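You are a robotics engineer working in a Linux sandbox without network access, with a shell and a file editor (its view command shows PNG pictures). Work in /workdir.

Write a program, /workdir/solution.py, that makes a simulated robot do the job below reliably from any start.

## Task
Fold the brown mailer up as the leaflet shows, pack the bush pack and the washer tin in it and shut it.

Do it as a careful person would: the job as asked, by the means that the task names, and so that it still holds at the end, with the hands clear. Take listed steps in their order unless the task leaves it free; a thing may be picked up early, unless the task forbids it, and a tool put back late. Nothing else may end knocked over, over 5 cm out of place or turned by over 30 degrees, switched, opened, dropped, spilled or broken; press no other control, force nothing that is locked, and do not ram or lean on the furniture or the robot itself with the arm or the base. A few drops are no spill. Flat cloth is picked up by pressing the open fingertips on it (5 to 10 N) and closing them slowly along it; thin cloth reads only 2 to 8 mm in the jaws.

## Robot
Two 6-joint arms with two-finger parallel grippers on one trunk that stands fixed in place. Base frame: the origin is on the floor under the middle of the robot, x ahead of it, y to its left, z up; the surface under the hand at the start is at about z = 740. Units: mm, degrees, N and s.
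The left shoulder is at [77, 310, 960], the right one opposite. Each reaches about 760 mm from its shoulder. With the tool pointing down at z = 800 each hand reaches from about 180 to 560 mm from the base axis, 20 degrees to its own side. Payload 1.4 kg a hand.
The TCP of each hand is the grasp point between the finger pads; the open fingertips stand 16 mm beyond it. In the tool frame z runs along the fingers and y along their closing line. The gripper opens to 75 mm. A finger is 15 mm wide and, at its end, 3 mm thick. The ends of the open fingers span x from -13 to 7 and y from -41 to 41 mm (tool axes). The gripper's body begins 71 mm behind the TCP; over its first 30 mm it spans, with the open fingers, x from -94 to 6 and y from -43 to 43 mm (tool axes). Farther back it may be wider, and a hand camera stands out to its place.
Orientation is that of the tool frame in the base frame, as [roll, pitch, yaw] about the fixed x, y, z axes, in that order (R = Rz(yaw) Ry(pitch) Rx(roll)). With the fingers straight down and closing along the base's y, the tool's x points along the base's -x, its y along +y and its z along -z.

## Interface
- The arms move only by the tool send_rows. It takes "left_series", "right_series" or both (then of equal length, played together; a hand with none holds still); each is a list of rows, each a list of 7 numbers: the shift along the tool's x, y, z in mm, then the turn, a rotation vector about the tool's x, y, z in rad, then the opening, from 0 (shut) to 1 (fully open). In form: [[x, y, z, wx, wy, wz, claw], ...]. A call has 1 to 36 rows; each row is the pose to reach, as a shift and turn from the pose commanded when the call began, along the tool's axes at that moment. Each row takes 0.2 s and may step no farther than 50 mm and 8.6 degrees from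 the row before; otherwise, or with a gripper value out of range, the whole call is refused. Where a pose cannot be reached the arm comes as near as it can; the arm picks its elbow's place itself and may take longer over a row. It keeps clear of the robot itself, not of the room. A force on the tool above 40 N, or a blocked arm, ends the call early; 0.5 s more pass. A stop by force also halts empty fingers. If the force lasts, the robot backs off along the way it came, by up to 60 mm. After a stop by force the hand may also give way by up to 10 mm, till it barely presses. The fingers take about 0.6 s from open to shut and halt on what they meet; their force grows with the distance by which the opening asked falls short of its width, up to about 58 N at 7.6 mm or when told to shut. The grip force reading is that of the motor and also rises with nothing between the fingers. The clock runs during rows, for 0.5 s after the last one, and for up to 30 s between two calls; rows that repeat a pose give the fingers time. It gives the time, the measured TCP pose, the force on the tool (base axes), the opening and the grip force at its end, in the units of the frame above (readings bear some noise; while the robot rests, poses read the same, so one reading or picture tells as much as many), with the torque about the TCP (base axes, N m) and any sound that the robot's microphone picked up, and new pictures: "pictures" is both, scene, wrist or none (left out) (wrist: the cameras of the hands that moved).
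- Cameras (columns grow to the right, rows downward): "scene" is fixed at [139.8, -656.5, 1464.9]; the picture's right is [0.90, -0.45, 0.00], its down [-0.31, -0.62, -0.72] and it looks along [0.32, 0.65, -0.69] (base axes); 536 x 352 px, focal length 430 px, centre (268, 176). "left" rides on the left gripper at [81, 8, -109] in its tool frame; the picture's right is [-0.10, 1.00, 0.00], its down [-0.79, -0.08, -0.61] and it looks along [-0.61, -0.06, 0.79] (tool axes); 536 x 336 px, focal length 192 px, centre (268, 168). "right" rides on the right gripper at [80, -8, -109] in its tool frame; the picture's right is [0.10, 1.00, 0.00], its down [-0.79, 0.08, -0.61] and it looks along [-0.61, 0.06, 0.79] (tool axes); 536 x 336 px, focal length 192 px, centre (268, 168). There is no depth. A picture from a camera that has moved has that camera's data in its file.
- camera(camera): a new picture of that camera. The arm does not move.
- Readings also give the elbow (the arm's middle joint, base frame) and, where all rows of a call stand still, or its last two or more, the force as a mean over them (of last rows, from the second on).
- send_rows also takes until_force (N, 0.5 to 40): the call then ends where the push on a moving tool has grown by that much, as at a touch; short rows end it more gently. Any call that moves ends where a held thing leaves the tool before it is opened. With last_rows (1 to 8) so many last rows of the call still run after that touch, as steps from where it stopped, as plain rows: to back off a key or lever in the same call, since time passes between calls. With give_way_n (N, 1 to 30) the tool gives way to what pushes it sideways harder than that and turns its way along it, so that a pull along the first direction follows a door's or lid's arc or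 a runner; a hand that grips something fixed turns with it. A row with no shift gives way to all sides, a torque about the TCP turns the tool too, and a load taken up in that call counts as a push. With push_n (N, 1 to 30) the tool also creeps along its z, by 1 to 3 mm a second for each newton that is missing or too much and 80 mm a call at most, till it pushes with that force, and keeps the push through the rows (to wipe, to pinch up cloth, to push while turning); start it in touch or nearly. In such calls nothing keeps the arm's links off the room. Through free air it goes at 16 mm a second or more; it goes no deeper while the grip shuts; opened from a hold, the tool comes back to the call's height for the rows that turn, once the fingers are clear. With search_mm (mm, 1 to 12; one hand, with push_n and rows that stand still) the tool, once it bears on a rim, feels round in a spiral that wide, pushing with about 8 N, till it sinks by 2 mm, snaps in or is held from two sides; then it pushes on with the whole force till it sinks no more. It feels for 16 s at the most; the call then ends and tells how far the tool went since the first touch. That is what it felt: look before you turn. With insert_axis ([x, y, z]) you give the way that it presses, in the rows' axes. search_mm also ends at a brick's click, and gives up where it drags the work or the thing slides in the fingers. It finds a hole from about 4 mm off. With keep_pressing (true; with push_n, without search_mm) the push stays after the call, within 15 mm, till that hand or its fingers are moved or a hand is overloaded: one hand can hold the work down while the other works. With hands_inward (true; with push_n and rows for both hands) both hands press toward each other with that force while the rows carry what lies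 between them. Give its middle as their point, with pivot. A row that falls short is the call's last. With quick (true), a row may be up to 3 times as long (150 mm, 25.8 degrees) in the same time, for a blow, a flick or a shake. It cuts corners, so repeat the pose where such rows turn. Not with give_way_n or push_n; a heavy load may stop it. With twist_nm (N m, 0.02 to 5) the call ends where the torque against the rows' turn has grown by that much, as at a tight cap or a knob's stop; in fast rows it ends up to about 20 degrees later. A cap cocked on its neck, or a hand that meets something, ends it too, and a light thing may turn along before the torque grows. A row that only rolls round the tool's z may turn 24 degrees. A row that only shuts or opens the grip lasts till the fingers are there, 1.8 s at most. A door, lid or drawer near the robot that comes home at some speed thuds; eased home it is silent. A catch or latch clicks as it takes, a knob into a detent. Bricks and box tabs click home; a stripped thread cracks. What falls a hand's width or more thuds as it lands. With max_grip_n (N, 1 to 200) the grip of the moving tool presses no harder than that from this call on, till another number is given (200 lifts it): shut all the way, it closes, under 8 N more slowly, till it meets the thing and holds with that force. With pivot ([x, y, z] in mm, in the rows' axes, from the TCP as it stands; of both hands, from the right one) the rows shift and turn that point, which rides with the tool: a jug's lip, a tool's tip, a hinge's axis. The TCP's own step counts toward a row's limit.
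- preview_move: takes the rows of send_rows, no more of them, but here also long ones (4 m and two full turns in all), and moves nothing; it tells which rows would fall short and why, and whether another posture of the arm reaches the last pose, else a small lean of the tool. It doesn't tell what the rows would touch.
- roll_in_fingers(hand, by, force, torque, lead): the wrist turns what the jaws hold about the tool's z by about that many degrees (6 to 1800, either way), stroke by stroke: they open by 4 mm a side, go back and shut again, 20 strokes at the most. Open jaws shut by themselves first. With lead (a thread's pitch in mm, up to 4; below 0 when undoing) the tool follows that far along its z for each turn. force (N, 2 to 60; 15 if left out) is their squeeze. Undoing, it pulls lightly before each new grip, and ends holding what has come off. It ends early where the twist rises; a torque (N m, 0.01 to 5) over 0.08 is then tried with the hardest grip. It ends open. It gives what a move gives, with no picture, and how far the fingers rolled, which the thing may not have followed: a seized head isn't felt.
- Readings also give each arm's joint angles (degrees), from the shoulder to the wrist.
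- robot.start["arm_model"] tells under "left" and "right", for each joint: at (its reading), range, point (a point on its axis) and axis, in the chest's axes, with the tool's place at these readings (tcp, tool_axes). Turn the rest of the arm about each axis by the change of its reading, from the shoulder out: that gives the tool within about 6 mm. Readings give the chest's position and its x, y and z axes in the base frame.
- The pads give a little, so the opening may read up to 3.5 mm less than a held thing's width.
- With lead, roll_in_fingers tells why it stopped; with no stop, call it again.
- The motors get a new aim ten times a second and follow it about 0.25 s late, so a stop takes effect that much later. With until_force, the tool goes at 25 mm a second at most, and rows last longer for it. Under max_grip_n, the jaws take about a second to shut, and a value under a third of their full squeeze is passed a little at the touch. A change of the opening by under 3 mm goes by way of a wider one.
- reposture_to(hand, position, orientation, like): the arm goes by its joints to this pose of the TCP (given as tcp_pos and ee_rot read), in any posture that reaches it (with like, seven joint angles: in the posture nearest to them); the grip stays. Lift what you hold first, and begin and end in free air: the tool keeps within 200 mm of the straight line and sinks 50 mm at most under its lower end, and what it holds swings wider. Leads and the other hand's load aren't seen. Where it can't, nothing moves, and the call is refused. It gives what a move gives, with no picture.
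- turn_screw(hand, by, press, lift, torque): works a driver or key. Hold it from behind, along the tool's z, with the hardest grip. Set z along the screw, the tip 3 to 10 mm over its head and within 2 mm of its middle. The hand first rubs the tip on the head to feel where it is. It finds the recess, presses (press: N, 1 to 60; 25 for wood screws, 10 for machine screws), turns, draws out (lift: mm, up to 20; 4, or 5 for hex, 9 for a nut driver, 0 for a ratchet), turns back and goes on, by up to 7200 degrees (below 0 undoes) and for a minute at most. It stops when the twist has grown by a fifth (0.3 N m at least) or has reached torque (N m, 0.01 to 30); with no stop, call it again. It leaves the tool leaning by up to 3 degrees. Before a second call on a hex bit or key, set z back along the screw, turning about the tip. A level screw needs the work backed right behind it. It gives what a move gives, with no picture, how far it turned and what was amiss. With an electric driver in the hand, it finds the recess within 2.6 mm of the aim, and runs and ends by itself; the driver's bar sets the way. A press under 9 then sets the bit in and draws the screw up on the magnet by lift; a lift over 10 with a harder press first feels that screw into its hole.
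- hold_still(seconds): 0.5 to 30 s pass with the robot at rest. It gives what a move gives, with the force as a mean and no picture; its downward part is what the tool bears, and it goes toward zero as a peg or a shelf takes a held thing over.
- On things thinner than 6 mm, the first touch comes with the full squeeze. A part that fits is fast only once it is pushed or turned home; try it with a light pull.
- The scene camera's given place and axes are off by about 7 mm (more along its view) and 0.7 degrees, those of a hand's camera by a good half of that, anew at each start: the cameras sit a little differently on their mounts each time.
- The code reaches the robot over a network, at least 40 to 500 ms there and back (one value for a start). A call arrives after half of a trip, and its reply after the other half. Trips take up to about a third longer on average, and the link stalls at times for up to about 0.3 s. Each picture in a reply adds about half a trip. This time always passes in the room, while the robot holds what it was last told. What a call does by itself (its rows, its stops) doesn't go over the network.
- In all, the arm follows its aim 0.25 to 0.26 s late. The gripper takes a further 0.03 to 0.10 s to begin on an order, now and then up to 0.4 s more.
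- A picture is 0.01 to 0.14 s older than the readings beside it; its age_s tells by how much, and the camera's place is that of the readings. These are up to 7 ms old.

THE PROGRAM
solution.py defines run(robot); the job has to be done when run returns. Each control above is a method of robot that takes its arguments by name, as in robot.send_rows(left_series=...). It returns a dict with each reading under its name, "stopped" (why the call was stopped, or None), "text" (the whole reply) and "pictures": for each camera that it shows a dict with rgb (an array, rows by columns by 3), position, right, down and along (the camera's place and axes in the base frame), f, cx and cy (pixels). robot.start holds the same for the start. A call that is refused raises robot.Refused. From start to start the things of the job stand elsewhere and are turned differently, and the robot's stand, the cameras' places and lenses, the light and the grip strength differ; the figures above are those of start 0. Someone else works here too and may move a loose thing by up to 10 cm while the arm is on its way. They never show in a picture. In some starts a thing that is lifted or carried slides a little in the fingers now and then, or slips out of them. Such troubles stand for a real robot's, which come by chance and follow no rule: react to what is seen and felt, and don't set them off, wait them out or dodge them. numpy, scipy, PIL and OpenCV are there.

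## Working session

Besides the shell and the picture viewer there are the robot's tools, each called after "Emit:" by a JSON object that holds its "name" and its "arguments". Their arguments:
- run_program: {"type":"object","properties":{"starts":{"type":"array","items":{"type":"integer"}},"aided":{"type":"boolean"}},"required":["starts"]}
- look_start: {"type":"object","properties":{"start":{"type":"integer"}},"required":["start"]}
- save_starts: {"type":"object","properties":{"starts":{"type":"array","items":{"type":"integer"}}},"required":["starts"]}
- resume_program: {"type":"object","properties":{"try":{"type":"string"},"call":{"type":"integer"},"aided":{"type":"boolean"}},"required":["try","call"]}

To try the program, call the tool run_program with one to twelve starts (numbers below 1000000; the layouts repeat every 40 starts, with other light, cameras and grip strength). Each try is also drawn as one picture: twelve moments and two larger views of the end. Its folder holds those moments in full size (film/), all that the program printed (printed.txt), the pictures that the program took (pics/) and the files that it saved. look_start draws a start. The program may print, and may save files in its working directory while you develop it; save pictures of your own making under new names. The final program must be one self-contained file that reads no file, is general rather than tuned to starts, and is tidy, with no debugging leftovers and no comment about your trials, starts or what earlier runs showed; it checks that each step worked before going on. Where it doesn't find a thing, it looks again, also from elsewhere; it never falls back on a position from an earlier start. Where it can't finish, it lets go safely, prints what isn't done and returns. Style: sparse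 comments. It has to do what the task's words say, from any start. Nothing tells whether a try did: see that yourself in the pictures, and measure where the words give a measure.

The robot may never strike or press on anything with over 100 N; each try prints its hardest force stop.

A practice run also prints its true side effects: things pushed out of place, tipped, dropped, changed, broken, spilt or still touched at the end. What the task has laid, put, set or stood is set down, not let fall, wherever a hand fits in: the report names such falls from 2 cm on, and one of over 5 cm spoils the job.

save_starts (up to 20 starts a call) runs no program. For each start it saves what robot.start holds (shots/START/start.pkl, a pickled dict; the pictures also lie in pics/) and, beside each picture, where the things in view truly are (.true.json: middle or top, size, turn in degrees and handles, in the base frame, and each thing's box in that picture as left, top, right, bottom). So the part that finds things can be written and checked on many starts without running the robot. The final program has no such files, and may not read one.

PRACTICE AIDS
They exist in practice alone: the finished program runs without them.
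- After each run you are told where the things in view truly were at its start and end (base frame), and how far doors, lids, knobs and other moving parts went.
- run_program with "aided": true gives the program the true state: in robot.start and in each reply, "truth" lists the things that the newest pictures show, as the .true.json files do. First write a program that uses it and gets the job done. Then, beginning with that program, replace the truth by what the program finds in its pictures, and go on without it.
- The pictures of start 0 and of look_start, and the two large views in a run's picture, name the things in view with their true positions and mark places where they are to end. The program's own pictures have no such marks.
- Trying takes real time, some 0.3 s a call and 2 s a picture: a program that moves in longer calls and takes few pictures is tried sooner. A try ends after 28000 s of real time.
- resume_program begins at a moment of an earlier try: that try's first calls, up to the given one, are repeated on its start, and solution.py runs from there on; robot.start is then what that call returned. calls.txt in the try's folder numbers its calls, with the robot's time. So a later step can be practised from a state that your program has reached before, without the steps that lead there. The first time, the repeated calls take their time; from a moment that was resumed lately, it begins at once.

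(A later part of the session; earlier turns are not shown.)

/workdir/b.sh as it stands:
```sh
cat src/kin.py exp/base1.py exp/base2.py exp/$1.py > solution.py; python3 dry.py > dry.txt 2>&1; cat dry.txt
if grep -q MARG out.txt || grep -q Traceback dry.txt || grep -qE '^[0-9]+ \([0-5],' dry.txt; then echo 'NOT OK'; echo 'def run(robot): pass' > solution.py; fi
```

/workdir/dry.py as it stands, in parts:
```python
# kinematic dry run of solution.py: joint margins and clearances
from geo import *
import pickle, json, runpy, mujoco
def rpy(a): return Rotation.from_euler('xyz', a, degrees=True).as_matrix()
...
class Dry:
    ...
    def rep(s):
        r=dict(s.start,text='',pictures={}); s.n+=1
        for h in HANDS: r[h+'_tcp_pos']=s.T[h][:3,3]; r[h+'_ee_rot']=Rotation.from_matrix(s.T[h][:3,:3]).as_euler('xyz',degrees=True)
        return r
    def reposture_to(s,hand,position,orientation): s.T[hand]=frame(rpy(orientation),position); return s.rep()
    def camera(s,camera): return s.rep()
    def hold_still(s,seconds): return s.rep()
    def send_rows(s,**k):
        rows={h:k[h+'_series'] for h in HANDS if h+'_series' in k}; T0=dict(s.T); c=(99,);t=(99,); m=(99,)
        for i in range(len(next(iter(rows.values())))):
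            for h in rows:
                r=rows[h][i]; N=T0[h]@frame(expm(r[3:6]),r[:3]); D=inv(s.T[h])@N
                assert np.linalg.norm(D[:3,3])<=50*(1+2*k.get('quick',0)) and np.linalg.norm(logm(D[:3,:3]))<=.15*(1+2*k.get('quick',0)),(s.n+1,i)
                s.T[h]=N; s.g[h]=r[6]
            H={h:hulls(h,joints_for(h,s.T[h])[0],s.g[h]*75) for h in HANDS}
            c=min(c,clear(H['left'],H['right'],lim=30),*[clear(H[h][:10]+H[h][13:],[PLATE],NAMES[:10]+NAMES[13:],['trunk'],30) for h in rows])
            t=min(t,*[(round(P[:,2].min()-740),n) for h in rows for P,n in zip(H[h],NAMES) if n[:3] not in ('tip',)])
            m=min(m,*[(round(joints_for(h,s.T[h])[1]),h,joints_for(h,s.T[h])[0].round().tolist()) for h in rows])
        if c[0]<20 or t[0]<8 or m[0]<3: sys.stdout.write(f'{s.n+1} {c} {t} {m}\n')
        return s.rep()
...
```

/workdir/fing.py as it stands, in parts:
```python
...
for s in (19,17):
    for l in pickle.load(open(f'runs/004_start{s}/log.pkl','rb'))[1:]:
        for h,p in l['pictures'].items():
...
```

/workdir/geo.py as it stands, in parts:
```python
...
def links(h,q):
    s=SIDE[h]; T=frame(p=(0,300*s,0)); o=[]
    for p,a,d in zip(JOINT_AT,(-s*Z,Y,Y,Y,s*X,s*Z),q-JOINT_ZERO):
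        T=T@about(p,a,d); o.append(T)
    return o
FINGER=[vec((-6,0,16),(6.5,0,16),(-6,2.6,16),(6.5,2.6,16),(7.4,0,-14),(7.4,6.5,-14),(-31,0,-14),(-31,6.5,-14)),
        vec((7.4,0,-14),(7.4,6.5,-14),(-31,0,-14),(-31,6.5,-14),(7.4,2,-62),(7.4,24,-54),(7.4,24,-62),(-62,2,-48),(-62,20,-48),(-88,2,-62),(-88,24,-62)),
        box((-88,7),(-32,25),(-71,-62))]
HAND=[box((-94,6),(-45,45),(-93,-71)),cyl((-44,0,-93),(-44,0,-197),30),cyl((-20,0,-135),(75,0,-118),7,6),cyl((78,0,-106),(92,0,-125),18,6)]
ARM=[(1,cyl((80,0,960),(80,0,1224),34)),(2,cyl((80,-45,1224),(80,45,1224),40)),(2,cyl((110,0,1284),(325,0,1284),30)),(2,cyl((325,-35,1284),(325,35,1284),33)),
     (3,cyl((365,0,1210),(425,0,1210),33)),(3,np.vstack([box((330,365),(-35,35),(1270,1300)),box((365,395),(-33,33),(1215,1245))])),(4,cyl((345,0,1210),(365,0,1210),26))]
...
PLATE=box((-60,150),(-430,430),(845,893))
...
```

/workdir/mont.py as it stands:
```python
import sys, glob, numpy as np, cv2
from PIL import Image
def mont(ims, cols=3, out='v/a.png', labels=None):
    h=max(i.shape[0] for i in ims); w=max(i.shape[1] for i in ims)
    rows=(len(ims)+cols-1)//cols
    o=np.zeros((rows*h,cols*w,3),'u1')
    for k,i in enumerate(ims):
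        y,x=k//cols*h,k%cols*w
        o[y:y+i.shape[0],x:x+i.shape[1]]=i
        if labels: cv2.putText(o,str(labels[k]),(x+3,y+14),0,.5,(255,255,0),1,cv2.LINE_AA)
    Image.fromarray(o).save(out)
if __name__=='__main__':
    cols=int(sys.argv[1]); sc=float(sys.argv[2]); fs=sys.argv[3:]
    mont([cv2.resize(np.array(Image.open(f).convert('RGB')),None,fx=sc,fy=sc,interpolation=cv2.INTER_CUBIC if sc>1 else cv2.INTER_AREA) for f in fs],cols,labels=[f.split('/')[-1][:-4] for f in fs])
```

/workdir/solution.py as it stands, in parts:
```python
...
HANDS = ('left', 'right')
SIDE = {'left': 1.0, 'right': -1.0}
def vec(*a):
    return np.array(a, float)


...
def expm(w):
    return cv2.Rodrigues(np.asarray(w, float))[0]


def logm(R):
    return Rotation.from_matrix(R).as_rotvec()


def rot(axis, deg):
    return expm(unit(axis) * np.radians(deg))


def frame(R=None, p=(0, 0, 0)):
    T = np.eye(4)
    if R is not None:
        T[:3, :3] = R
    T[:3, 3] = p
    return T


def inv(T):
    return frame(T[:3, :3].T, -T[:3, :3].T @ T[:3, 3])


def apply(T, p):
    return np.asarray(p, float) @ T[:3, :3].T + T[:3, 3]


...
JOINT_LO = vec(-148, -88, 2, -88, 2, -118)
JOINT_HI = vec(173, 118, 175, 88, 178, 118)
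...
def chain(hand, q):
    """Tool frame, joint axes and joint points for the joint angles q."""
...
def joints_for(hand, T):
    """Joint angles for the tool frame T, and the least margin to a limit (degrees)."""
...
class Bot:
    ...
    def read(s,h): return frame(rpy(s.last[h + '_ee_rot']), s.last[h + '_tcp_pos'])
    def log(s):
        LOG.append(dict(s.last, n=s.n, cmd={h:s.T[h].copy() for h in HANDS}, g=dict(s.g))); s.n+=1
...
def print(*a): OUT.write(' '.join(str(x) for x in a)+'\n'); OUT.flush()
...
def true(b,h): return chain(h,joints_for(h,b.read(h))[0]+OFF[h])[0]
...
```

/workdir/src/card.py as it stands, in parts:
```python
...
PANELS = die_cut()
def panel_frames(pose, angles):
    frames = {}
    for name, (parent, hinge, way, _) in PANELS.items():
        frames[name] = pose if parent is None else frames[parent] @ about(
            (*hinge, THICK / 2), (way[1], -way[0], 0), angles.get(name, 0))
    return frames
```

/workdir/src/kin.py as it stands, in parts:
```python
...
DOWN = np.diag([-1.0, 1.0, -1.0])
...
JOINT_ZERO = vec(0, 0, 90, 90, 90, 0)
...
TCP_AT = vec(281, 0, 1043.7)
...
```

```bash
cd /workdir && cat > src/arms.py <<'E'


STIFFNESS = vec(250, 250, 200, 14, 14, 12)
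OPEN = 75.0
FACING = np.array([[0.0, -1, 0], [-1, 0, 0], [0, 0, -1]])
REST = dict(x=300, y=-40, z=220, out=15, front=0, spin=0, gap=OPEN, off=0, fx=0, fy=0, press=0)


class Setback(Exception):
    """A step did not come off; it may be tried again."""


def attitude(out, front, spin):
    return expm(np.radians([front, out, 0])) @ rot(Z, spin) @ FACING


def apart(A, B):
    return np.linalg.norm((A - B)[:3, 3]), np.degrees(np.linalg.norm(logm(A[:3, :3].T @ B[:3, :3])))


class Hand:
    """Waypoints are written for the right hand and mirrored for the left one.

    x, y, z: the fingertips in the anchor frame (x outward, y toward the lid); off: that point's offset along
    the closing line; out, front, spin: lean and roll; fx, fy, press: the force that the soft joints are to give.
    """

    def __init__(self, name, anchor):
        self.name, self.s = name, -SIDE[name]
        self.anchor, self.at = anchor, dict(REST)
        self.offset = np.zeros(6)
        self.sent, self.rows = None, []

    def tool(self, p):
        R = attitude(p['out'], p['front'], p['spin'])
        T = frame(R, vec(p['x'], p['y'], p['z']) - R @ (0, p['off'], 16))
        return self.anchor @ np.diag([self.s, 1, 1, 1]) @ T @ np.diag([1, self.s, 1, 1])

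    def margin(self, **changes):
        return joints_for(self.name, self.order(dict(self.at, **changes)))[1]

    def order(self, p):
        T = self.tool(p)
        q = joints_for(self.name, T)[0]
        _, axes, points = chain(self.name, q)
        force = self.anchor[:3, :3] @ (self.s * p['fx'], p['fy'], -p['press'])
        torque = np.cross(axes, apply(T, (0, p['off'], 16)) - points) @ force / 1000
        q = q - self.offset + np.degrees(torque / STIFFNESS)
        return chain(self.name, np.clip(q, JOINT_LO + 0.5, JOINT_HI - 0.5))[0]

    def to(self, step=35, turn=7.5, **changes):
        a, b = self.at, dict(self.at, **changes)
        shift, angle = apart(self.tool(a), self.tool(b))
        n = 1 + int(max(shift / step, angle / turn, abs(a['press'] - b['press']) / 9))
        for k in range(1, n + 1):
            p = {key: a[key] + (b[key] - a[key]) * k / n for key in b}
            self.rows.append((self.order(p), p['gap']))
        self.at = b
        return self

    def dwell(self, rows):
        for _ in range(rows):
            self.to()
        return self


class Arms:
    def __init__(self, robot, anchor):
        self.robot, self.reply = robot, robot.start
        self.left, self.right = self.hands = [Hand(name, anchor) for name in HANDS]
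        self.heard = ''

    def reading(self, hand):
        R = Rotation.from_euler('xyz', self.reply[hand.name + '_ee_rot'], degrees=True).as_matrix()
        return frame(R, self.reply[hand.name + '_tcp_pos'])

    def joints(self, hand):
        return joints_for(hand.name, self.reading(hand))[0]

    def opening(self, hand):
        return self.reply[hand.name + '_opening']

    def tip(self, hand):
        """Where the waypoint's point has got to, in the waypoint's terms."""
        T = inv(hand.anchor) @ chain(hand.name, self.joints(hand) + hand.offset)[0]
        return apply(T, (0, hand.s * hand.at['off'], 16)) * (hand.s, 1, 1)

    def jump(self, hand, **changes):
        hand.at = dict(hand.at, **changes)
        T = hand.order(hand.at)
        self.reply = self.robot.reposture_to(
            hand=hand.name, position=T[:3, 3].tolist(),
            orientation=Rotation.from_matrix(T[:3, :3]).as_euler('xyz', degrees=True).tolist(),
            like=np.insert(joints_for(hand.name, T)[0], 2, 0).tolist())
        hand.sent = T

    def play(self, **options):
        """Sends the queued waypoints of both hands together."""
        busy = [hand for hand in self.hands if hand.rows]
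        paths = {hand: [(hand.sent, None)] for hand in busy}
        for i in range(max(len(hand.rows) for hand in busy)):
            legs = {hand: (paths[hand][-1][0], *hand.rows[min(i, len(hand.rows) - 1)]) for hand in busy}
            n = 1 + int(max(np.max(np.divide(apart(A, B), (48, 8.3))) for A, B, _ in legs.values()))
            for hand, (A, B, gap) in legs.items():
                D = inv(A) @ B
                paths[hand] += [(A @ frame(expm(logm(D[:3, :3]) * k / n), D[:3, 3] * k / n), gap)
                                for k in range(1, n + 1)]
        for hand in busy:
            hand.rows = []
        for i in range(1, len(paths[busy[0]]), 36):
            series = {}
            for hand in busy:
                part = paths[hand][i:i + 36]
                steps = [(inv(hand.sent) @ T, gap) for T, gap in part]
                series[hand.name + '_series'] = [
                    np.r_[D[:3, 3], logm(D[:3, :3]), np.clip(gap / OPEN, 0, 1)].tolist() for D, gap in steps]
                hand.sent = part[-1][0]
            self.reply = self.robot.send_rows(**series, **options)
            if self.reply['stopped']:
                for hand in busy:
                    hand.sent = self.reading(hand)
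                raise Setback(self.reply['stopped'])

    def wait(self, seconds):
        self.reply = self.robot.hold_still(seconds=seconds)

    def picture(self, camera):
        return self.robot.camera(camera=camera)['pictures'][camera]
E
cat > src/dev.py <<'E'

# ---------------- development harness ----------------
import pickle, base64, traceback
np.set_printoptions(precision=1, suppress=True, linewidth=200)
LOCAL={'outer wall':((121,0),(88.2,0)),'wall top':((156.8,0),(153.3,0)),'inner wall':((192.1,0),(160.1,0)),'front ear':((108.8,-85.1),(84.8,-87.3)),
 'back ear':((108.8,85.1),(84.8,87.3)),'lid wing':((100.8,171.6),(76.7,170))}
LOCAL={**{sd+k:[(s*x,y) for x,y in v] for sd,s in (('right ',1),('left ',-1)) for k,v in LOCAL.items()},
 'front wall':((0,-86.2),(0,-54)),'back wall':((0,86.6),(0,54)),'lid':((0,171.4),(0,118.8)),'tuck flap':((0,252.6),(0,223.5))}
def short(n): return {'front wall':'F','back wall':'B','lid':'Lid','tuck flap':'Tk'}.get(n) or n[0]+{'outer wall':'O','wall top':'T','inner wall':'I','front ear':'fe','back ear':'be','lid wing':'W'}[n.split(' ',1)[1]]
def truth_state(truth,angles):
    T={t['name'][13:]:t for t in truth if t['name'].startswith('brown mailer')}
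    angles=dict(angles,**{n:t['now'] for n,t in T.items() if 'now' in t})
    if '' not in T: return None,angles
    m=T['']; F=panel_frames(np.eye(4),angles); A=[(0,0,1.4)]; B=[m['centre']]
    for n,t in T.items():
        k=n
        while k in PANELS and k in T: k=PANELS[k][0]
        if k=='base': A+=[apply(F[n],(*p,1.4)) for p in LOCAL[n]]; B+=[t['centre'],t['pivot']]
    A,B=np.array(A),np.array(B)
    P=lambda x:frame(expm(np.radians([x[4],x[5],0]))@rot(Z,x[3]),x[:3])
    flat=m['tilt']==0
    o=least_squares(lambda x:np.r_[(apply(P(x),A)-B).ravel(),x[3]-m['yaw'],x[4:]*(3 if flat else .01),(x[2]-740)*flat],np.r_[m['centre'],m['yaw'],0,0])
    return P(o.x),angles
def brief(pose,angles):
    return ('(%.1f %.1f %.1f y%.1f t%.0f) '%(*(pose[:3,3]-(0,0,740)),np.degrees(np.arctan2(pose[1,0],pose[0,0])),np.degrees(np.arccos(min(1,pose[2,2])))) if pose is not None else '')+' '.join('%s%.0f'%(short(n),angles[n]) for n in PANELS if abs(angles.get(n,0))>=1.5)
OUT=open('out.txt','w')
def note(*a): OUT.write(' '.join(str(x) for x in a)+'\n'); OUT.flush()
class Rec:
    def __init__(s,robot,n=0):
        s.r=robot; s.start=robot.start; s.Refused=robot.Refused; s.n=n-1; s.log=[]; s.truth=[]; s.snaps={}; s.keep(robot.start,'start',{})
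    def keep(s,r,name,k):
        s.n+=1
        if name!='camera': s.truth=[]
        s.truth=s.truth+list(r.get('truth') or [])*bool(r.get('pictures'))
        s.log.append(dict(r,n=s.n,call=name,args=k,pictures={c:{a:b for a,b in p.items() if a!='rgb'} for c,p in (r.get('pictures') or {}).items()}))
        x=[l for l in r['text'].split('\n') if l and not l.startswith(('left_','right_','chest','time','taken')) and 'joints allow' not in l]
        if x: note('  !',s.n,' | '.join(x)[:200])
        return r
    def __getattr__(s,name):
        f=getattr(s.r,name)
        return lambda **k:s.keep(f(**k),name,k)
    def save(s): pickle.dump(s.log,open('log.pkl','wb')); pickle.dump(s.snaps,open('snaps.pkl','wb'))
E
cat > src/aided.py <<'E'

class Base:
    def __init__(s,robot):
        s.bench=frame(rot(Z,-90),(375,0,740)); s.arms=Arms(robot,s.bench); s.left,s.right=s.arms.hands
        s.left.offset=vec(0.82,-0.78,1.08,-1.8,0.48,-4.26); s.right.offset=vec(0.48,-0.04,0.11,-0.34,1.06,0.68)
        s.pose,s.angles=truth_state(robot.truth,{}); s.play=s.arms.play
    def look(s,*hands,tag=''):
        for h in hands or (None,): s.arms.picture(h.name if h else 'scene')
        r=s.arms.robot; pose,s.angles=truth_state(r.truth,s.angles)
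        if pose is not None: s.pose=frame(rot(Z,np.degrees(np.arctan2(pose[1,0],pose[0,0]))),(*pose[:2,3],740))
        note(r.n,tag,brief(pose,s.angles),*['| %s e%s F%s op%.0f'%(h.name[0],str((s.arms.tip(h)-[h.at[k] for k in 'xyz']).round().astype(int).tolist()).replace(' ',''),str((h.anchor[:3,:3].T@s.arms.reply[h.name+'_wrist_force']*(h.s,1,1)).round().astype(int).tolist()).replace(' ',''),s.arms.opening(h)) for h in hands if h])
    def peek(s,*hands,tag='',**k):
        keep=s.pose
        if any(h.rows for h in s.arms.hands): s.play(**k)
        s.look(*hands,tag=tag); s.pose=keep
    def snap(s): return dict(pose=s.pose,angles=s.angles,hands=[dict(vars(h)) for h in s.arms.hands])
    def load(s,d):
        s.pose,s.angles=d['pose'],d['angles']
        for h,v in zip(s.arms.hands,d['hands']): vars(h).update(v)
def run(robot):
    snap=pickle.loads(base64.b64decode(SNAP)) if SNAP else None
    r=Rec(robot,snap['n'] if snap else 0); j=Job(r)
    try:
        if snap: j.load(snap)
        else:
            for h in j.arms.hands: j.arms.jump(h)
        for step in STEPS:
            note('==',step); eval('j.'+step,dict(j=j,L=j.left,R=j.right))
            if any(h.rows for h in j.arms.hands): j.play()
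            j.arms.wait(.5); r.snaps[r.n]=pickle.dumps(dict(j.snap(),n=r.n)); note('   snap',r.n,'t',j.arms.reply['time_s'])
    except Setback as e: note('SETBACK',e); j.look(j.left,j.right,None)
    except Exception: note(traceback.format_exc())
    finally: r.save()
E
cat > mk.py <<'E'
# python3 mk.py [run:call] step step ...
import sys,glob,pickle,base64,runpy
from dry import *
a=sys.argv[1:]; snap=b''; nodry='-n' in a; a=[x for x in a if x!='-n']
d=Dry(19); d.start['truth']=json.load(open('shots/19/pics/000_scene.true.json'))['things']
if a[0][0].isdigit():
    r,c=a.pop(0).split(':'); R=glob.glob('runs/%03d_*'%int(r))[0]; snap=pickle.load(open(R+'/snaps.pkl','rb'))[int(c)]; S=pickle.loads(snap)
    d.T={h['name']:h['sent'] for h in S['hands']}; d.n=int(c)
    d.start['truth']=[l for l in pickle.load(open(R+'/log.pkl','rb')) if l['n']<=int(c) and l['pictures'] and l.get('truth')][-1]['truth']; print(R)
src=''.join(open(f'src/{m}.py').read() for m in 'kin card arms dev aided fold'.split())+f'\nSNAP={base64.b64encode(snap)!r}\nSTEPS={a!r}\n'
open('solution.py','w').write(src)
runpy.run_path('solution.py')['run'](d); o=open('out.txt').read()
if 'Traceback' in o: print(o[o.index('Traceback'):])
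if ('Traceback' in o or d.bad) and not nodry: print('NOT OK'); open('solution.py','w').write('def run(robot): pass\n')
E
python3 - <<'E'
s=open('dry.py').read()
s=s.replace("s.n=0\n","s.n=0; s.bad=False\n").replace(", mujoco","").replace("def reposture_to(s,hand,position,orientation)","def reposture_to(s,hand,position,orientation,like=None)")
s=s.replace("def camera(s,camera): return s.rep()","def camera(s,camera): return dict(s.rep(),pictures=s.start['pictures'])")
s=s.replace("        if c[0]<20 or","        s.bad|=c[0]<4 or t[0]<1\n        if c[0]<15 or")
open('dry.py','w').write(s)
E
cat > src/fold.py <<'E'


def arc(r, deg, aside=0.0):
    """A point r along a panel raised by deg, and aside off its underside: (way out, height)."""
    s, c = np.sin(np.radians(deg)), np.cos(np.radians(deg))
    return r * c + aside * s, THICK / 2 + r * s - aside * c


def sweep(a, b, step):
    return np.linspace(a, b, 2 + int(abs(b - a) / step))[1:]


class Job(Base):
    def approach(self, hand, **place):
        hand.anchor = self.pose
        return hand.to(**dict(REST, out=0) | place)

    def rest(self, *hands):
        for hand in hands:
            hand.to(**REST)
        self.play()

    def pinch_lift(self, hand, x, y, way, top, hold=0):
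        """One finger stands at (x, y) behind the hinge, the other levers the panel up by its edge."""
        spin = 90 * abs(way[1])
        sign = way[0] + way[1]

        def tilt(deg, z, width, slide=0.0, **more):
            return dict(x=x + way[0] * slide, y=y + way[1] * slide, z=THICK + z, out=-way[0] * deg,
                        front=way[1] * deg, spin=spin, off=sign * width / 2, **more)

        self.approach(hand, **tilt(-2, 50, OPEN))
        self.play()
        self.look(hand)
        self.approach(hand, **tilt(-2, 8, OPEN))
        hand.to(step=5, z=THICK).to(press=24)
        self.play()
        hand.to(gap=0).dwell(4)
        self.play(max_grip_n=10)
        for deg in sweep(-2, top, 6):
            hand.to(**tilt(deg, 0, 72 - 2 * (deg / 45) ** 2, 1.5))
        self.peek(hand,tag='top')
        if hold: self.arms.wait(hold)
        hand.to(**tilt(top, 1, 70, 1.5, gap=OPEN, press=0)).to(**tilt(top, 8, 70, 4))
        hand.to(**tilt(top - 7, 40, 70, 4))
        self.play(max_grip_n=200)
        self.look(hand)

    def lift_back(self, hand, top=58):
        self.pinch_lift(hand, 100, 43.7, (0, 1), top, 6)
        hand.to(z=120, front=20)

    def lift_front(self, hand, top=40):
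        self.pinch_lift(hand, 60, -46.5, (0, -1), top, 6)
        hand.to(z=120, front=0)

    def lift_inner(self, hand, top=40):
        self.pinch_lift(hand, 150.6, 0, (1, 0), top, 6)
        hand.to(z=120, out=0)

    def hold(self, hand, x, y, press=22, **pose):
        self.approach(hand, x=x, y=y, z=110, **pose)
        hand.to(z=12).to(step=5, z=THICK).to(press=press)
        self.play()

    def raise_back(self, hand, other):
        self.look()
        self.hold(other, -40, 0, out=35, spin=90, gap=60)
        start = self.angles['back wall']

        def under(deg, aside, x):
            way, z = arc(185, deg, aside)
            return dict(x=x, y=54 + way, z=z, out=50, front=0, spin=0, gap=0)
        self.approach(hand, **under(start, 0, 170))
        hand.to(**under(start, 20, 110)).to(**under(start, 20, 55))
        self.peek(hand)
        for deg in sweep(start, 100, 12):
            hand.to(step=12, **under(deg, 20, 55))
            self.peek(hand, tag=round(deg))
E
python3 mk.py 'lift_front(R)' 'lift_back(R)' 'rest(R)' 'raise_back(R,L)'; echo 'cat $(ls -d runs/*/ | tail -1)out.txt | cut -c1-220' > o.sh
```

```text
7 (30, '', '') (0, 'fin-') (11, 'right', [43.0, 74.0, 48.0, 77.0, 64.0, -55.0])
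10 (30, '', '') (8, 'fin-') (1, 'right', [43.0, 71.0, 49.0, 87.0, 61.0, -51.0])
16 (30, '', '') (6, 'fin-') (19, 'right', [36.0, 58.0, 63.0, 61.0, 88.0, -51.0])
17 (30, '', '') (6, 'fin+') (21, 'right', [36.0, 63.0, 66.0, 50.0, 87.0, -51.0])
18 (30, '', '') (-8, 'fin+') (25, 'right', [37.0, 58.0, 75.0, 44.0, 90.0, -50.0])
21 (30, '', '') (-1, 'fin+') (43, 'right', [54.0, 43.0, 124.0, -27.0, 135.0, -51.0])
28 (30, '', '') (-7, 'fin+') (9, 'left', [-12.0, 16.0, 91.0, 79.0, 74.0, -18.0])
Traceback (most recent call last):
  File "solution.py", line 337, in run
    note('==',step); eval('j.'+step,dict(j=j,L=j.left,R=j.right))
                     ~~~~^^^^^^^^^^^^^^^^^^^^^^^^^^^^^^^^^^^^^^^^
  File "<string>", line 1, in <module>
  File "solution.py", line 411, in raise_back
    start = self.angles['back wall']
            ~~~~~~~~~~~^^^^^^^^^^^^^
KeyError: 'back wall'


NOT OK
```

```bash
cd /workdir && python3 - <<'E'
s=open('src/arms.py').read()
s=s.replace("press=0)","press=0, bear=1)").replace("np.cross(axes, apply(T, (0, p['off'], 16)) - points)","np.cross(axes, apply(T, (0, self.s * p['off'] * p['bear'], 16)) - points)")
open('src/arms.py','w').write(s)
s=open('src/fold.py').read()
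s=s.replace("z=THICK).to(press=24)","z=THICK, bear=0.68).to(press=24)").replace("** 2, 1.5))","** 2, 1.5, bear=1))")
s=s.replace("    def raise_back(",'''    def slide(self, hand):
        for _ in range(2):
            self.look(hand)
            self.hold(hand, 0, 20, press=24)
            a, b = hand.anchor, frame(rot(Z, -90), (375, -10, 740))
            D = inv(a) @ b
            for k in np.linspace(0, 1, 8):
                hand.anchor = a @ frame(expm(logm(D[:3, :3]) * k), D[:3, 3] * k)
                hand.to(press=10)
            hand.to(press=0).to(z=100)
            self.play()
        self.look(hand)

    def raise_back(''')
open('src/fold.py','w').write(s)
s=open('src/aided.py').read()
s=s.replace("truth_state(robot.truth,{})","truth_state(robot.truth,dict.fromkeys(PANELS,0))")
open('src/aided.py','w').write(s)
s=open('mk.py').read()
s=s.replace("runpy.run_path('solution.py')['run'](d)","""ns={}; exec(compile(src,'solution.py','exec'),ns); ns['STIFFNESS'][:]=1e9
ns['truth_state']=lambda t,an:(S['pose'] if snap else frame(rot(Z,-90),(375,-10,740)),dict(an,**{k:max(an[k],30) for k in ('front wall','back wall')}))
ns['run'](d)""")
open('mk.py','w').write(s)
E
python3 mk.py 'slide(R)' 'lift_front(R)' 'lift_back(R)' 'rest(R)' 'raise_back(R,L)'
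```

```text
15 (30, '', '') (34, 'fin-') (2, 'right', [37.0, 66.0, 62.0, 86.0, 66.0, -60.0])
18 (30, '', '') (21, 'fin-') (1, 'right', [37.0, 64.0, 63.0, 87.0, 66.0, -60.0])
37 (30, '', '') (89, 'fin-') (-5, 'right', [-3.0, 80.0, 14.0, 87.0, 43.0, -5.0])
39 (30, '', '') (97, 'fin-') (-5, 'right', [9.0, 81.0, 14.0, 73.0, 40.0, 14.0])
41 (30, '', '') (99,) (-5, 'right', [9.0, 79.0, 14.0, 76.0, 40.0, 15.0])
43 (30, '', '') (99,) (-5, 'right', [10.0, 77.0, 14.0, 77.0, 40.0, 15.0])
47 (7, 'j5', 'tip+') (99,) (21, 'right', [11.0, 46.0, 66.0, 55.0, 40.0, 17.0])
49 (5, 'j5', 'tip+') (99,) (28, 'right', [12.0, 36.0, 81.0, 49.0, 41.0, 18.0])
```

```bash
cd /workdir && cat > des.py <<'E'
# design aid: clearances of a hand pose against the card, the table, the trunk and the other hand
from geo import *
from scipy.spatial import cKDTree, ConvexHull
import itertools
exec(open('src/card.py').read()); exec(open('src/arms.py').read())
exec(open('src/fold.py').read().split('class Job')[0])
np.set_printoptions(precision=1,suppress=True,linewidth=200)
NAMES='tip+ fin+ rack+ tip- fin- rack- plate motor stalk cam upper elbow fore j4 j5 bracket hub'.split()
def surf(P,d):
    H=ConvexHull(P,qhull_options='QJ'); o=[]
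    for a,b,c in P[H.simplices]:
        n=1+int(max(np.linalg.norm(a-b),np.linalg.norm(a-c),np.linalg.norm(b-c))/d*1.5)
        o+=[a+(b-a)*i/n+(c-a)*j/n for i in range(n+1) for j in range(n+1-i)]
    o=np.array(o); return np.vstack([P,o[np.unique((o/d).round(),axis=0,return_index=True)[1]]])
SF=[surf(f,d) for f,d in zip(FINGER,(3,6,10))]; SH=[surf(p,12) for p in HAND]; SA=[(k,surf(p,16)) for k,p in ARM]
def cloud(h,q,op):
    L=links(h,q); T=L[5]@frame(DOWN,TCP_AT)
    return [apply(T,(f+[0,op/2,0])*[1,s,1]) for s in (1,-1) for f in SF]+[apply(T,p) for p in SH]+[apply(L[k],p) for k,p in SA]
LAB=np.concatenate([[i]*len(c) for i,c in enumerate(cloud('left',JOINT_ZERO,0))])
def fill(o,d=3):
    o=np.array(o,'f4'); P=[a+(b-a)*t for a,b in zip(o,np.roll(o,-1,0)) for t in np.linspace(0,1,2+int(np.linalg.norm(b-a)/2))]
    P+=[(x,y) for x in np.arange(o[:,0].min(),o[:,0].max(),d) for y in np.arange(o[:,1].min(),o[:,1].max(),d) if cv2.pointPolygonTest(o,(float(x),float(y)),False)>0]
    return np.c_[P,np.full(len(P),1.4)]
PP={n:fill(v[3]) for n,v in PANELS.items()}
def short(n): return {'base':'base','front wall':'F','back wall':'B','lid':'Lid','tuck flap':'Tk'}.get(n) or n[0]+{'outer wall':'O','wall top':'T','inner wall':'I','front ear':'fe','back ear':'be','lid wing':'W'}[n.split(' ',1)[1]]
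POSE=frame(rot(Z,-90),(375,-10,740))
def A(**k): return {n:k.get(short(n),k.get(short(n)[1:],0) if n[:4] in('left','righ') else 0) for n in PANELS}
def card(an,skip=(),pose=None):
    F=panel_frames(POSE if pose is None else pose,an); ns=[n for n in PANELS if short(n) not in skip]
    return cKDTree(np.vstack([apply(F[n],PP[n]) for n in ns])),np.concatenate([[short(n)]*len(PP[n]) for n in ns])
def arm(h,**p):
    H=Hand(h,POSE); p=dict(REST,out=0)|p; q,m=joints_for(h,H.tool(p)); return np.vstack(cloud(h,q,p['gap'])),q,m
def other(h,**p): return cKDTree(arm(h,**p)[0]),np.array([h[0].upper()+NAMES[i] for i in LAB])
TIP=np.isin(LAB,(0,3)); FIN=np.isin(LAB,(1,4)); BODY=~TIP&~FIN
def check(h,p,obs):
    P,q,m=arm(h,**p); d=P[:,2]-740; w=np.full(len(P),'table',object)
    t=np.linalg.norm(np.maximum(0,np.maximum(PLATE.min(0)-P,P-PLATE.max(0))),axis=1)+100*(LAB==10); w[t<d]='trunk'; d=np.minimum(d,t)
    for T,l in obs:
        e,i=T.query(P,distance_upper_bound=60); k=e<d; w[k]=l[i[k]]; d=np.minimum(d,e)
    o=[]
    for M in (TIP,FIN,BODY):
        i=np.flatnonzero(M)[d[M].argmin()]; o.append((int(round(d[i])),NAMES[LAB[i]]+'/'+w[i]))
    return int(m),o,q.round()
def best(h,path,outs=range(-30,71,10),fronts=range(-30,61,10),spins=range(-90,121,30),n=5,fw=2.5):
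    res=[]
    for o,f,s in itertools.product(outs,fronts,spins):
        sc=(99,)
        for p,obs in path:
            p=dict(out=o,front=f,spin=s)|p
            if joints_for(h,Hand(h,POSE).tool(dict(REST)|p))[1]<2: sc=(-1,); break
            m,c,q=check(h,p,obs); sc=min(sc,(min(m*4,c[1][0]*fw,c[2][0]),m,c[1:]))
            if sc[0]<4: break
        res.append((sc,(o,f,s)))
    for r in sorted(res,reverse=True)[:n]: print(r[1],r[0])
E
cat > t.py <<'E'
from des import *
cs=[card(A(F=28,B=b),('base',)) for b in (35,70,90,105,115)]
print('holder'); best('left',[(dict(x=50,y=-15,z=3,gap=0),[c]) for c in cs],n=8,fw=5)
print('worker'); best('right',[(dict(x=55,y=54+arc(185,b,15)[0],z=arc(185,b,15)[1],gap=0),[card(A(F=28,B=b),('Tk',))]) for b in (35,60)],outs=(40,50,60))
E
time python3 t.py
```

```text
holder
(0, 40, 90) (11, 48, [(22, 'fin-/table'), (11, 'plate/F')])
(50, 20, 120) (11, 25, [(13, 'fin-/table'), (11, 'plate/lfe')])
(10, 30, 120) (9, 45, [(16, 'fin-/F'), (9, 'j5/Tk')])
(10, 40, 90) (9, 43, [(20, 'fin-/table'), (9, 'plate/F')])
(30, 30, 120) (9, 29, [(20, 'fin-/table'), (9, 'j5/Tk')])
(40, 30, 120) (8, 24, [(15, 'fin-/table'), (8, 'plate/lfe')])
(30, 30, -60) (8, 24, [(14, 'fin+/lO'), (8, 'plate/lW')])
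(20, 30, 120) (7, 37, [(20, 'fin-/F'), (7, 'j5/Tk')])
worker
(40, 10, 120) (49, 22, [(20, 'fin+/Lid'), (49, 'rack-/rW')])
(50, 0, 120) (46, 13, [(21, 'fin+/Lid'), (46, 'rack-/rW')])
(40, 10, -60) (45, 13, [(20, 'fin-/Lid'), (45, 'plate/rW')])
(40, 10, 90) (42.5, 15, [(17, 'fin+/Lid'), (56, 'rack-/rW')])
(40, 20, 120) (40.0, 26, [(16, 'fin+/Lid'), (43, 'rack-/rW')])
real	0m20.793s
user	0m20.917s
sys	0m0.076s
```

```bash
cd /workdir && sed -i "s/self.hold(other, -40, 0, out=35, spin=90, gap=60)/self.hold(other, 70, -15, out=50, front=20, spin=110, gap=0)/; s/out=50, front=0, spin=0, gap=0)/out=42, front=10, spin=110, gap=0)/" src/fold.py && python3 mk.py 'slide(R)' 'lift_front(R)' 'lift_back(R)' 'rest(R)' 'raise_back(R,L)'
```

```text
15 (30, '', '') (34, 'fin-') (2, 'right', [37.0, 66.0, 62.0, 86.0, 66.0, -60.0])
18 (30, '', '') (21, 'fin-') (1, 'right', [37.0, 64.0, 63.0, 87.0, 66.0, -60.0])
36 (30, '', '') (3, 'cam') (14, 'left', [-5.0, 11.0, 96.0, 74.0, 72.0, -7.0])
```

Emit:
{"name": "run_program", "arguments": {"starts": [19], "aided": true}}

```text
start 19: the program ran to its end; ended at 82 s after 40 calls; force stops 1, the hardest at 40 N; side effects: mailer is still touched; picture: runs/024_start19/film.png
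truly, at the start (base frame, mm): brown mailer middle [364.0, 47.0, 741.0], turned -93.0 degrees; bush pack middle [583.0, 243.0, 750.0], turned -69.0 degrees; brown mailer inside top [368.0, 47.0, 743.0], turned -93.0 degrees; washer tin middle [488.0, -148.0, 749.0], turned -103.0 degrees; sealing sleeve middle [369.0, 570.0, 749.0], turned -90.0 degrees; blanking slide middle [441.0, 615.0, 799.0], turned -90.0 degrees; sealing sleeve middle [373.0, 510.0, 749.0], turned -90.0 degrees; sealing sleeve middle [373.0, 630.0, 749.0], turned -90.0 degrees; test nipple middle [442.0, 530.0, 766.0], turned -90.0 degrees; blanking slide middle [489.0, 615.0, 799.0], turned -90.0 degrees; test nipple middle [490.0, 530.0, 766.0], turned -90.0 degrees; nipple holder middle [490.0, 530.0, 750.0], turned -90.0 degrees; slide holder middle [490.0, 615.0, 755.0], turned -90.0 degrees; blanking slide middle [537.0, 615.0, 799.0], turned -90.0 degrees; test nipple middle [538.0, 530.0, 766.0], turned -90.0 degrees; clamp bar middle [330.0, 860.0, 746.0], turned -90.0 degrees
truly, at the end (base frame, mm): brown mailer middle [373.0, 5.0, 741.0], turned -91.0 degrees; bush pack middle [583.0, 243.0, 750.0], turned -69.0 degrees; brown mailer inside top [377.0, 5.0, 743.0], turned -91.0 degrees; washer tin middle [492.0, -151.0, 749.0], turned -105.0 degrees; brown mailer left outer wall middle [375.0, 126.0, 742.0], turned to 0.1 degrees (shut 90.0, open 0.0); brown mailer left front ear middle [292.0, 116.0, 752.0], turned to 0.0 degrees (shut 90.0, open 0.0); brown mailer right lid wing middle [543.0, -99.0, 751.0], turned to 0.2 degrees (shut 90.0, open 0.0); brown mailer left wall top middle [376.0, 162.0, 742.0], turned to -0.1 degrees (shut 90.0, open 0.0); brown mailer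 front wall middle [289.0, 7.0, 753.0], turned to 20.3 degrees (shut 90.0, open 0.0); brown mailer left back ear middle [460.0, 113.0, 744.0], turned to 0.0 degrees (shut 90.0, open 0.0); brown mailer tuck flap middle [625.0, 1.0, 756.0], turned to -0.0 degrees (shut 90.0, open 0.0); brown mailer left inner wall middle [377.0, 197.0, 742.0], turned to -0.0 degrees (shut 90.0, open 0.0); brown mailer back wall middle [460.0, 4.0, 744.0], turned to 5.3 degrees (shut 90.0, open 0.0); brown mailer lid middle [544.0, 2.0, 751.0], turned to -1.6 degrees (shut 90.0, open 0.0); brown mailer right back ear middle [456.0, -105.0, 744.0], turned to 0.1 degrees (shut 90.0, open 0.0); brown mailer left lid wing middle [546.0, 103.0, 751.0], turned to 0.1 degrees (shut 90.0, open 0.0)
truly, parts that move: brown mailer left inner wall turns from 90 (shut) to 0 (open) degrees: 0 at the start, 0 to 0 on the way, -0 at the end; brown mailer left wall top turns from 90 (shut) to 0 (open) degrees: 0 at the start, -0.1 to 0 on the way, -0.1 at the end; brown mailer left outer wall turns from 90 (shut) to 0 (open) degrees: -0 at the start, -0 to 0.1 on the way, 0.1 at the end; brown mailer left front ear turns from 90 (shut) to 0 (open) degrees: -0 at the start, -0 to -0 on the way, 0 at the end; brown mailer left back ear turns from 90 (shut) to 0 (open) degrees: 0 at the start, 0 to 0 on the way, 0 at the end; brown mailer front wall turns from 90 (shut) to 0 (open) degrees: 0 at the start, 0 to 45.3 on the way, 20.3 at the end; brown mailer left lid wing turns from 90 (shut) to 0 (open) degrees: 0 at the start, 0 to 0.1 on the way, 0.1 at the end; brown mailer right inner wall turns from 90 (shut) to 0 (open) degrees: 0 at the start, 0 to 0 on the way, -0 at the end
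```

```bash
cd /workdir && sh o.sh
```

```text
== slide(R)
3  (364.0 46.9 -0.4 y-93.1 t0)  | r e[1,1,-1] F[1,4,1] op75
6  (371.2 10.6 0.1 y-91.6 t0)  | r e[0,0,-1] F[-4,4,-1] op75
9  (371.5 4.7 0.5 y-91.2 t0)  | r e[-3,-2,-4] F[-3,4,0] op75
   snap 10 t 17.3
== lift_front(R)
12  (371.5 4.8 0.5 y-91.2 t0)  | r e[2,-1,-2] F[-2,1,-1] op75
16 top (370.6 4.7 0.3 y-91.3 t0) F45 | r e[1,-2,-3] F[1,-1,26] op65
19  (372.8 4.8 0.3 y-91.2 t0) F20 | r e[1,-2,-1] F[-3,5,-1] op75
   snap 21 t 42.7
== lift_back(R)
23  (372.8 4.7 0.3 y-91.2 t0) F20 | r e[1,0,1] F[4,-5,0] op75
27 top (373.8 5.0 0.2 y-91.0 t0) F20 B5 Lid-2 | r e[5,-13,-17] F[0,1,16] op34
30  (373.8 5.0 3.6 y-91.0 t4) F20 B5 Lid-2 | r e[1,0,-1] F[0,0,-2] op74
   snap 32 t 67.0
== rest(R)
   snap 34 t 71.3
== raise_back(R,L)
35  (373.5 5.0 3.6 y-91.0 t15) F20 B5 Lid-2
  ! 37 stops so far: 1, the hardest at 40 N | stopped in row 20 (right hand): the force on the tool passed its limit at 40 N (the readings are from after the stop); the commanded pose is now the measured one
SETBACK stopped in row 20 (right hand): the force on the tool passed its limit at 40 N (the readings are from after the stop); the commanded pose is now the measured one
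40  (373.2 5.3 -0.0 y-91.1 t0) F20 B5 Lid-2 | l e[-1,2,3] F[0,0,4] op0 | r e[42,8,7] F[0,-5,1] op0
```

```bash
cd /workdir && cat > p.sh <<'E'
# sh p.sh cols scale n1 n2 ...
R=$(ls -d runs/*/ | tail -1); c=$1; s=$2; shift; shift; python3 mont.py $c $s $(for n in "$@"; do ls ${R}pics/$(printf %03d $n)_*.png; done)
E
sh p.sh 2 1 23 27; ls runs/024_start19/film
```

```text
00_0s.png
01_7s.png
02_13s.png
03_29s.png
04_38s.png
05_45s.png
06_53s.png
07_63s.png
08_70s.png
09_77s.png
10_82s.png
11_82s.pngls: cannot access 'runs/024_start19/pics/023_*.png': No such file or directory
ls: cannot access 'runs/024_start19/pics/027_*.png': No such file or directory
Traceback (most recent call last):
  File "/workdir/mont.py", line 14, in <module>
    mont([cv2.resize(np.array(Image.open(f).convert('RGB')),None,fx=sc,fy=sc,interpolation=cv2.INTER_CUBIC if sc>1 else cv2.INTER_AREA) for f in fs],cols,labels=[f.split('/')[-1][:-4] for f in fs])
    ~~~~^^^^^^^^^^^^^^^^^^^^^^^^^^^^^^^^^^^^^^^^^^^^^^^^^^^^^^^^^^^^^^^^^^^^^^^^^^^^^^^^^^^^^^^^^^^^^^^^^^^^^^^^^^^^^^^^^^^^^^^^^^^^^^^^^^^^^^^^^^^^^^^^^^^^^^^^^^^^^^^^^^^^^^^^^^^^^^^^^^^^^^^^^^^^^
  File "/workdir/mont.py", line 4, in mont
    h=max(i.shape[0] for i in ims); w=max(i.shape[1] for i in ims)
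ValueError: max() iterable argument is empty
```

View /workdir/v/a.png

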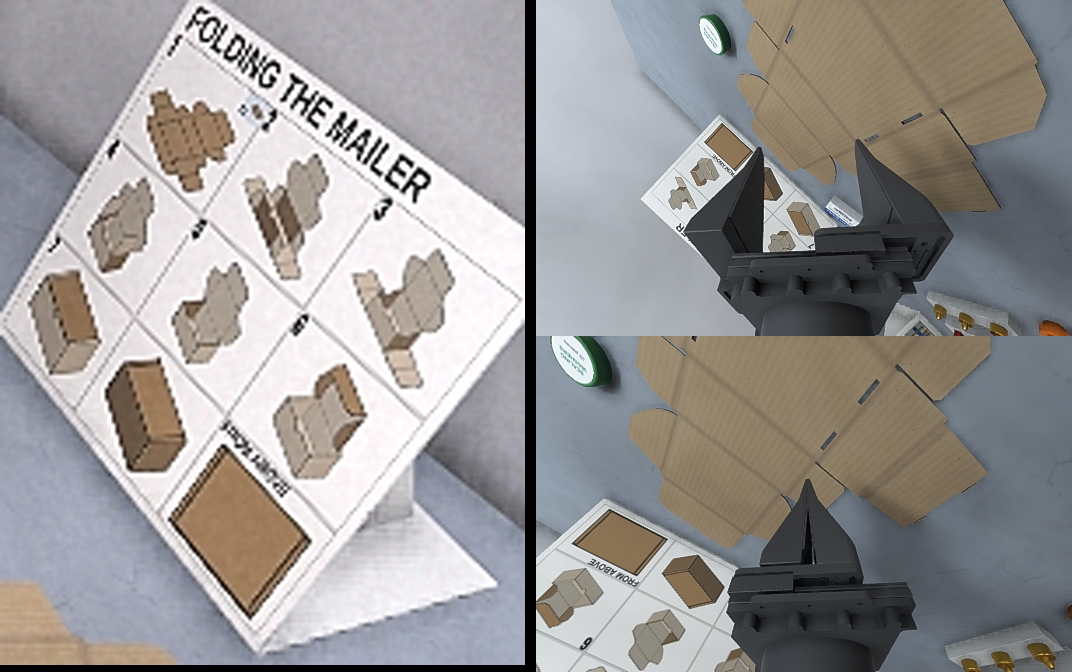

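```bash
cd /workdir && ls runs/024_start19/pics/*.png | xargs -n1 basename | tr '\n' ' '; sed -n '1,4p;20,28p' runs/024_start19/calls.txt | tr '\n' ';'; cat runs/024_start19/pics/$(ls runs/024_start19/pics | grep json | sed -n 5p)
```

```text
000_left.png 000_right.png 000_scene.png 003_right.png 007_right.png 011_right.png 015_right.png 020_right.png 024_right.png 029_right.png 034_right.png 038_right.png 044_scene.png 048_left.png 049_right.png 050_scene.png 1 1.1 s reposture_to;2 2.1 s reposture_to;3 2.2 s camera;4 6.8 s send_rows;20 41.6 s send_rows;21 42.7 s hold_still;22 44.5 s send_rows;23 44.6 s camera;24 46.6 s send_rows;25 53.0 s send_rows;26 55.9 s send_rows;27 56.0 s camera;28 62.6 s hold_still;{"position": [316.7, -20.9, 967.4], "right": [-0.0915, 0.9956, 0.0185], "down": [0.8018, 0.0627, 0.5943], "along": [0.5905, 0.0692, -0.8041], "f": 191.7, "cx": 268.0, "cy": 168.0, "age_s": 0.019}
```

```bash
cd /workdir && cat > lg.py <<'E'
import glob,pickle,sys,numpy as np,cv2
from mont import mont
def rundir(r=None): return sorted(glob.glob('runs/*/'))[-1] if r is None else glob.glob('runs/%03d_*/'%int(r))[0]
def load(r=None):
    R=rundir(r); L=pickle.load(open(R+'log.pkl','rb'))
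    for c in ('left','right','scene'):
        fs=sorted(glob.glob(R+f'pics/*_{c}.png'),key=lambda f:int(f.split('/')[-1].split('_')[0])); ps=[l['pictures'][c] for l in L if c in l['pictures']]
        for f,p in zip(fs[::-1],ps[::-1]): p['file']=f
    return L
def rgb(p): return cv2.imread(p['file'])[...,::-1].copy()
if __name__=='__main__':
    c,s,*ns=sys.argv[1:]; r=None
    if ':' in ns[0]: r,ns[0]=ns[0].split(':')
    L={l['n']:l for l in load(r)}
    mont([cv2.resize(rgb(p),None,fx=float(s),fy=float(s),interpolation=cv2.INTER_AREA) for n in ns for p in L[int(n)]['pictures'].values()],int(c),labels=ns)
E
rm p.sh; python3 lg.py 2 1 23 27
```

```text
(no output)
```

View /workdir/v/a.png

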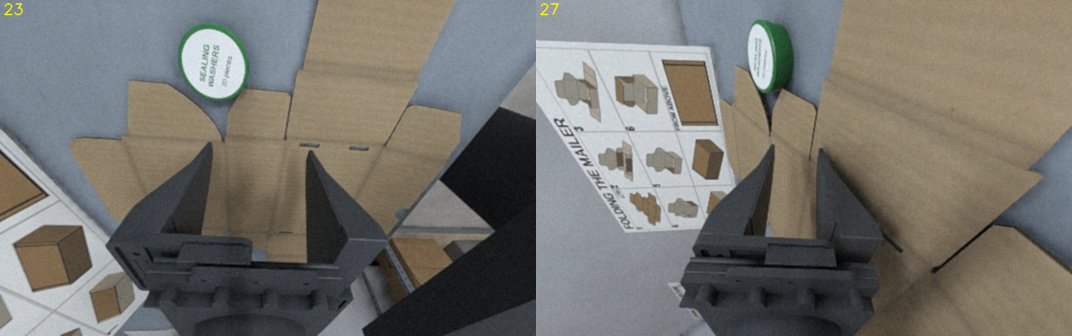

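```bash
cd /workdir && python3 - <<'E'
s=open('src/dev.py').read()
s=s.replace("x[4:]*(3 if flat else .01),(x[2]-740)*flat]","x[4:]*(3 if flat else .1),np.hypot(*x[4:])-m['tilt'],(x[2]-740)*flat*3]").replace("m['yaw'],0,0])","m['yaw'],.01,.01])")
open('src/dev.py','w').write(s)
s=open('src/fold.py').read()
s=s.replace("top, hold=0):","top, hold=0, grip=10, dbg=0):").replace("self.play(max_grip_n=10)","self.play(max_grip_n=grip)\n        if dbg: self.peek(hand)")
s=s.replace("1.5, bear=1))\n","1.5, bear=1))\n            if dbg: self.peek(hand,tag=round(deg))\n")
s=s.replace("def lift_back(self, hand, top=58):\n        self.pinch_lift(hand, 100, 43.7, (0, 1), top, 6)","def lift_back(self, hand, top=58, **k):\n        self.pinch_lift(hand, 100, 43.7, (0, 1), top, 6, **k)")
open('src/fold.py','w').write(s)
E
python3 mk.py 24:21 'lift_back(R,grip=18,dbg=1)'
```

```text
runs/024_start19
```

Emit:
{"name": "resume_program", "arguments": {"try": "024_start19", "call": 21, "aided": true}}

```text
start 19: the program ran to its end; ended at 75 s after 33 calls; force stops 0; side effects: none; picture: runs/025_start19/film.png
truly, at the start (base frame, mm): brown mailer middle [364.0, 47.0, 741.0], turned -93.0 degrees; bush pack middle [583.0, 243.0, 750.0], turned -69.0 degrees; brown mailer inside top [368.0, 47.0, 743.0], turned -93.0 degrees; washer tin middle [488.0, -148.0, 749.0], turned -103.0 degrees; sealing sleeve middle [369.0, 570.0, 749.0], turned -90.0 degrees; blanking slide middle [441.0, 615.0, 799.0], turned -90.0 degrees; sealing sleeve middle [373.0, 510.0, 749.0], turned -90.0 degrees; sealing sleeve middle [373.0, 630.0, 749.0], turned -90.0 degrees; test nipple middle [442.0, 530.0, 766.0], turned -90.0 degrees; blanking slide middle [489.0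, 615.0, 799.0], turned -90.0 degrees; test nipple middle [490.0, 530.0, 766.0], turned -90.0 degrees; nipple holder middle [490.0, 530.0, 750.0], turned -90.0 degrees; slide holder middle [490.0, 615.0, 755.0], turned -90.0 degrees; blanking slide middle [537.0, 615.0, 799.0], turned -90.0 degrees; test nipple middle [538.0, 530.0, 766.0], turned -90.0 degrees; clamp bar middle [330.0, 860.0, 746.0], turned -90.0 degrees
truly, at the end (base frame, mm): brown mailer middle [370.0, 6.0, 763.0], turned -91.0 degrees; bush pack middle [583.0, 243.0, 750.0], turned -69.0 degrees; brown mailer inside top [374.0, 6.0, 763.0], turned -91.0 degrees; washer tin middle [492.0, -151.0, 749.0], turned -105.0 degrees; brown mailer right back ear middle [448.0, -105.0, 742.0], turned to -0.2 degrees (shut 90.0, open 0.0); brown mailer right outer wall middle [367.0, -115.0, 763.0], turned to 0.1 degrees (shut 90.0, open 0.0); brown mailer right wall top middle [366.0, -151.0, 763.0], turned to 0.3 degrees (shut 90.0, open 0.0); brown mailer right lid wing middle [534.0, -100.0, 742.0], turned to 0.2 degrees (shut 90.0, open 0.0); brown mailer right front ear middle [295.0, -101.0, 806.0], turned to 0.0 degrees (shut 90.0, open 0.0); brown mailer right inner wall middle [365.0, -186.0, 764.0], turned to -0.0 degrees (shut 90.0, open 0.0); brown mailer back wall middle [452.0, 4.0, 742.0], turned to 23.3 degrees (shut 90.0, open 0.0); brown mailer lid middle [537.0, 1.0, 742.0], turned to -0.4 degrees (shut 90.0, open 0.0); brown mailer front wall middle [296.0, 8.0, 806.0], turned to 20.1 degrees (shut 90.0, open 0.0); brown mailer left inner wall middle [374.0, 198.0, 763.0], turned to -0.0 degrees (shut 90.0, open 0.0); brown mailer tuck flap middle [618.0, -1.0, 742.0], turned to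 0.0 degrees (shut 90.0, open 0.0); brown mailer left back ear middle [453.0, 112.0, 742.0], turned to 0.0 degrees (shut 90.0, open 0.0)
truly, parts that move: brown mailer left inner wall turns from 90 (shut) to 0 (open) degrees: 0 at the start, 0 to 0 on the way, -0 at the end; brown mailer left wall top turns from 90 (shut) to 0 (open) degrees: 0 at the start, -0.1 to 0 on the way, -0.1 at the end; brown mailer left outer wall turns from 90 (shut) to 0 (open) degrees: -0 at the start, -0 to 0.1 on the way, 0.1 at the end; brown mailer left front ear turns from 90 (shut) to 0 (open) degrees: -0 at the start, -0 to -0 on the way, 0 at the end; brown mailer left back ear turns from 90 (shut) to 0 (open) degrees: 0 at the start, 0 to 0 on the way, 0 at the end; brown mailer front wall turns from 90 (shut) to 0 (open) degrees: 0 at the start, 0 to 45.3 on the way, 20.1 at the end; brown mailer left lid wing turns from 90 (shut) to 0 (open) degrees: 0 at the start, 0 to 0.1 on the way, 0.1 at the end; brown mailer right inner wall turns from 90 (shut) to 0 (open) degrees: 0 at the start, 0 to 0 on the way, -0 at the end
```

```bash
cd /workdir && sh o.sh
```

```text
== lift_back(R,grip=18,dbg=1)
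23  (372.8 4.7 0.2 y-91.2 t0) F20 | r e[1,0,1] F[3,-5,1] op75
26  (373.3 4.6 0.3 y-91.1 t0) F20 | r e[3,-3,-5] F[-2,2,28] op70
28 3 (373.2 4.6 0.3 y-91.1 t0) F20 B6 | r e[2,-4,-5] F[-1,1,27] op69
30 9 (373.2 4.6 0.3 y-91.1 t0) F20 B12 rbe6 | r e[2,-5,-6] F[-2,2,29] op69
32 14 (373.0 4.5 0.3 y-91.1 t0) F20 B17 rbe8 | r e[3,-5,-6] F[-1,0,28] op69
34 20 (373.2 4.6 0.8 y-91.1 t1) F20 B24 rbe9 | r e[3,-5,-6] F[-1,2,26] op67
36 25 (373.0 4.5 0.8 y-91.0 t1) F20 B28 rbe9 | r e[3,-3,-7] F[-1,0,27] op63
38 31 (372.2 4.9 0.8 y-91.2 t1) F20 B32 rbe8 | r e[3,-2,-8] F[0,3,20] op58
40 36 (372.0 4.9 1.3 y-91.1 t1) F20 B37 rbe7 | r e[3,-1,-8] F[1,3,18] op58
42 42 (370.0 5.0 1.0 y-91.0 t1) F20 B42 rbe7 | r e[3,-3,-9] F[0,6,17] op58
44 47 (368.5 5.2 0.4 y-91.2 t0) F20 B47 rbe6 | r e[3,-4,-9] F[0,7,19] op58
46 53 (367.2 5.2 0.2 y-91.2 t0) F20 B52 rbe6 | r e[3,-5,-9] F[1,8,17] op58
48 58 (367.0 5.6 0.1 y-91.4 t0) F20 B58 rbe6 | r e[3,-5,-9] F[1,5,21] op58
49 top (367.0 5.6 0.1 y-91.4 t0) F20 B58 rbe6 | r e[3,-5,-9] F[1,5,21] op58
52  (369.2 5.7 21.7 y-91.5 t23) F20 B23 | r e[0,1,0] F[0,0,-4] op75
   snap 54 t 75.4
```

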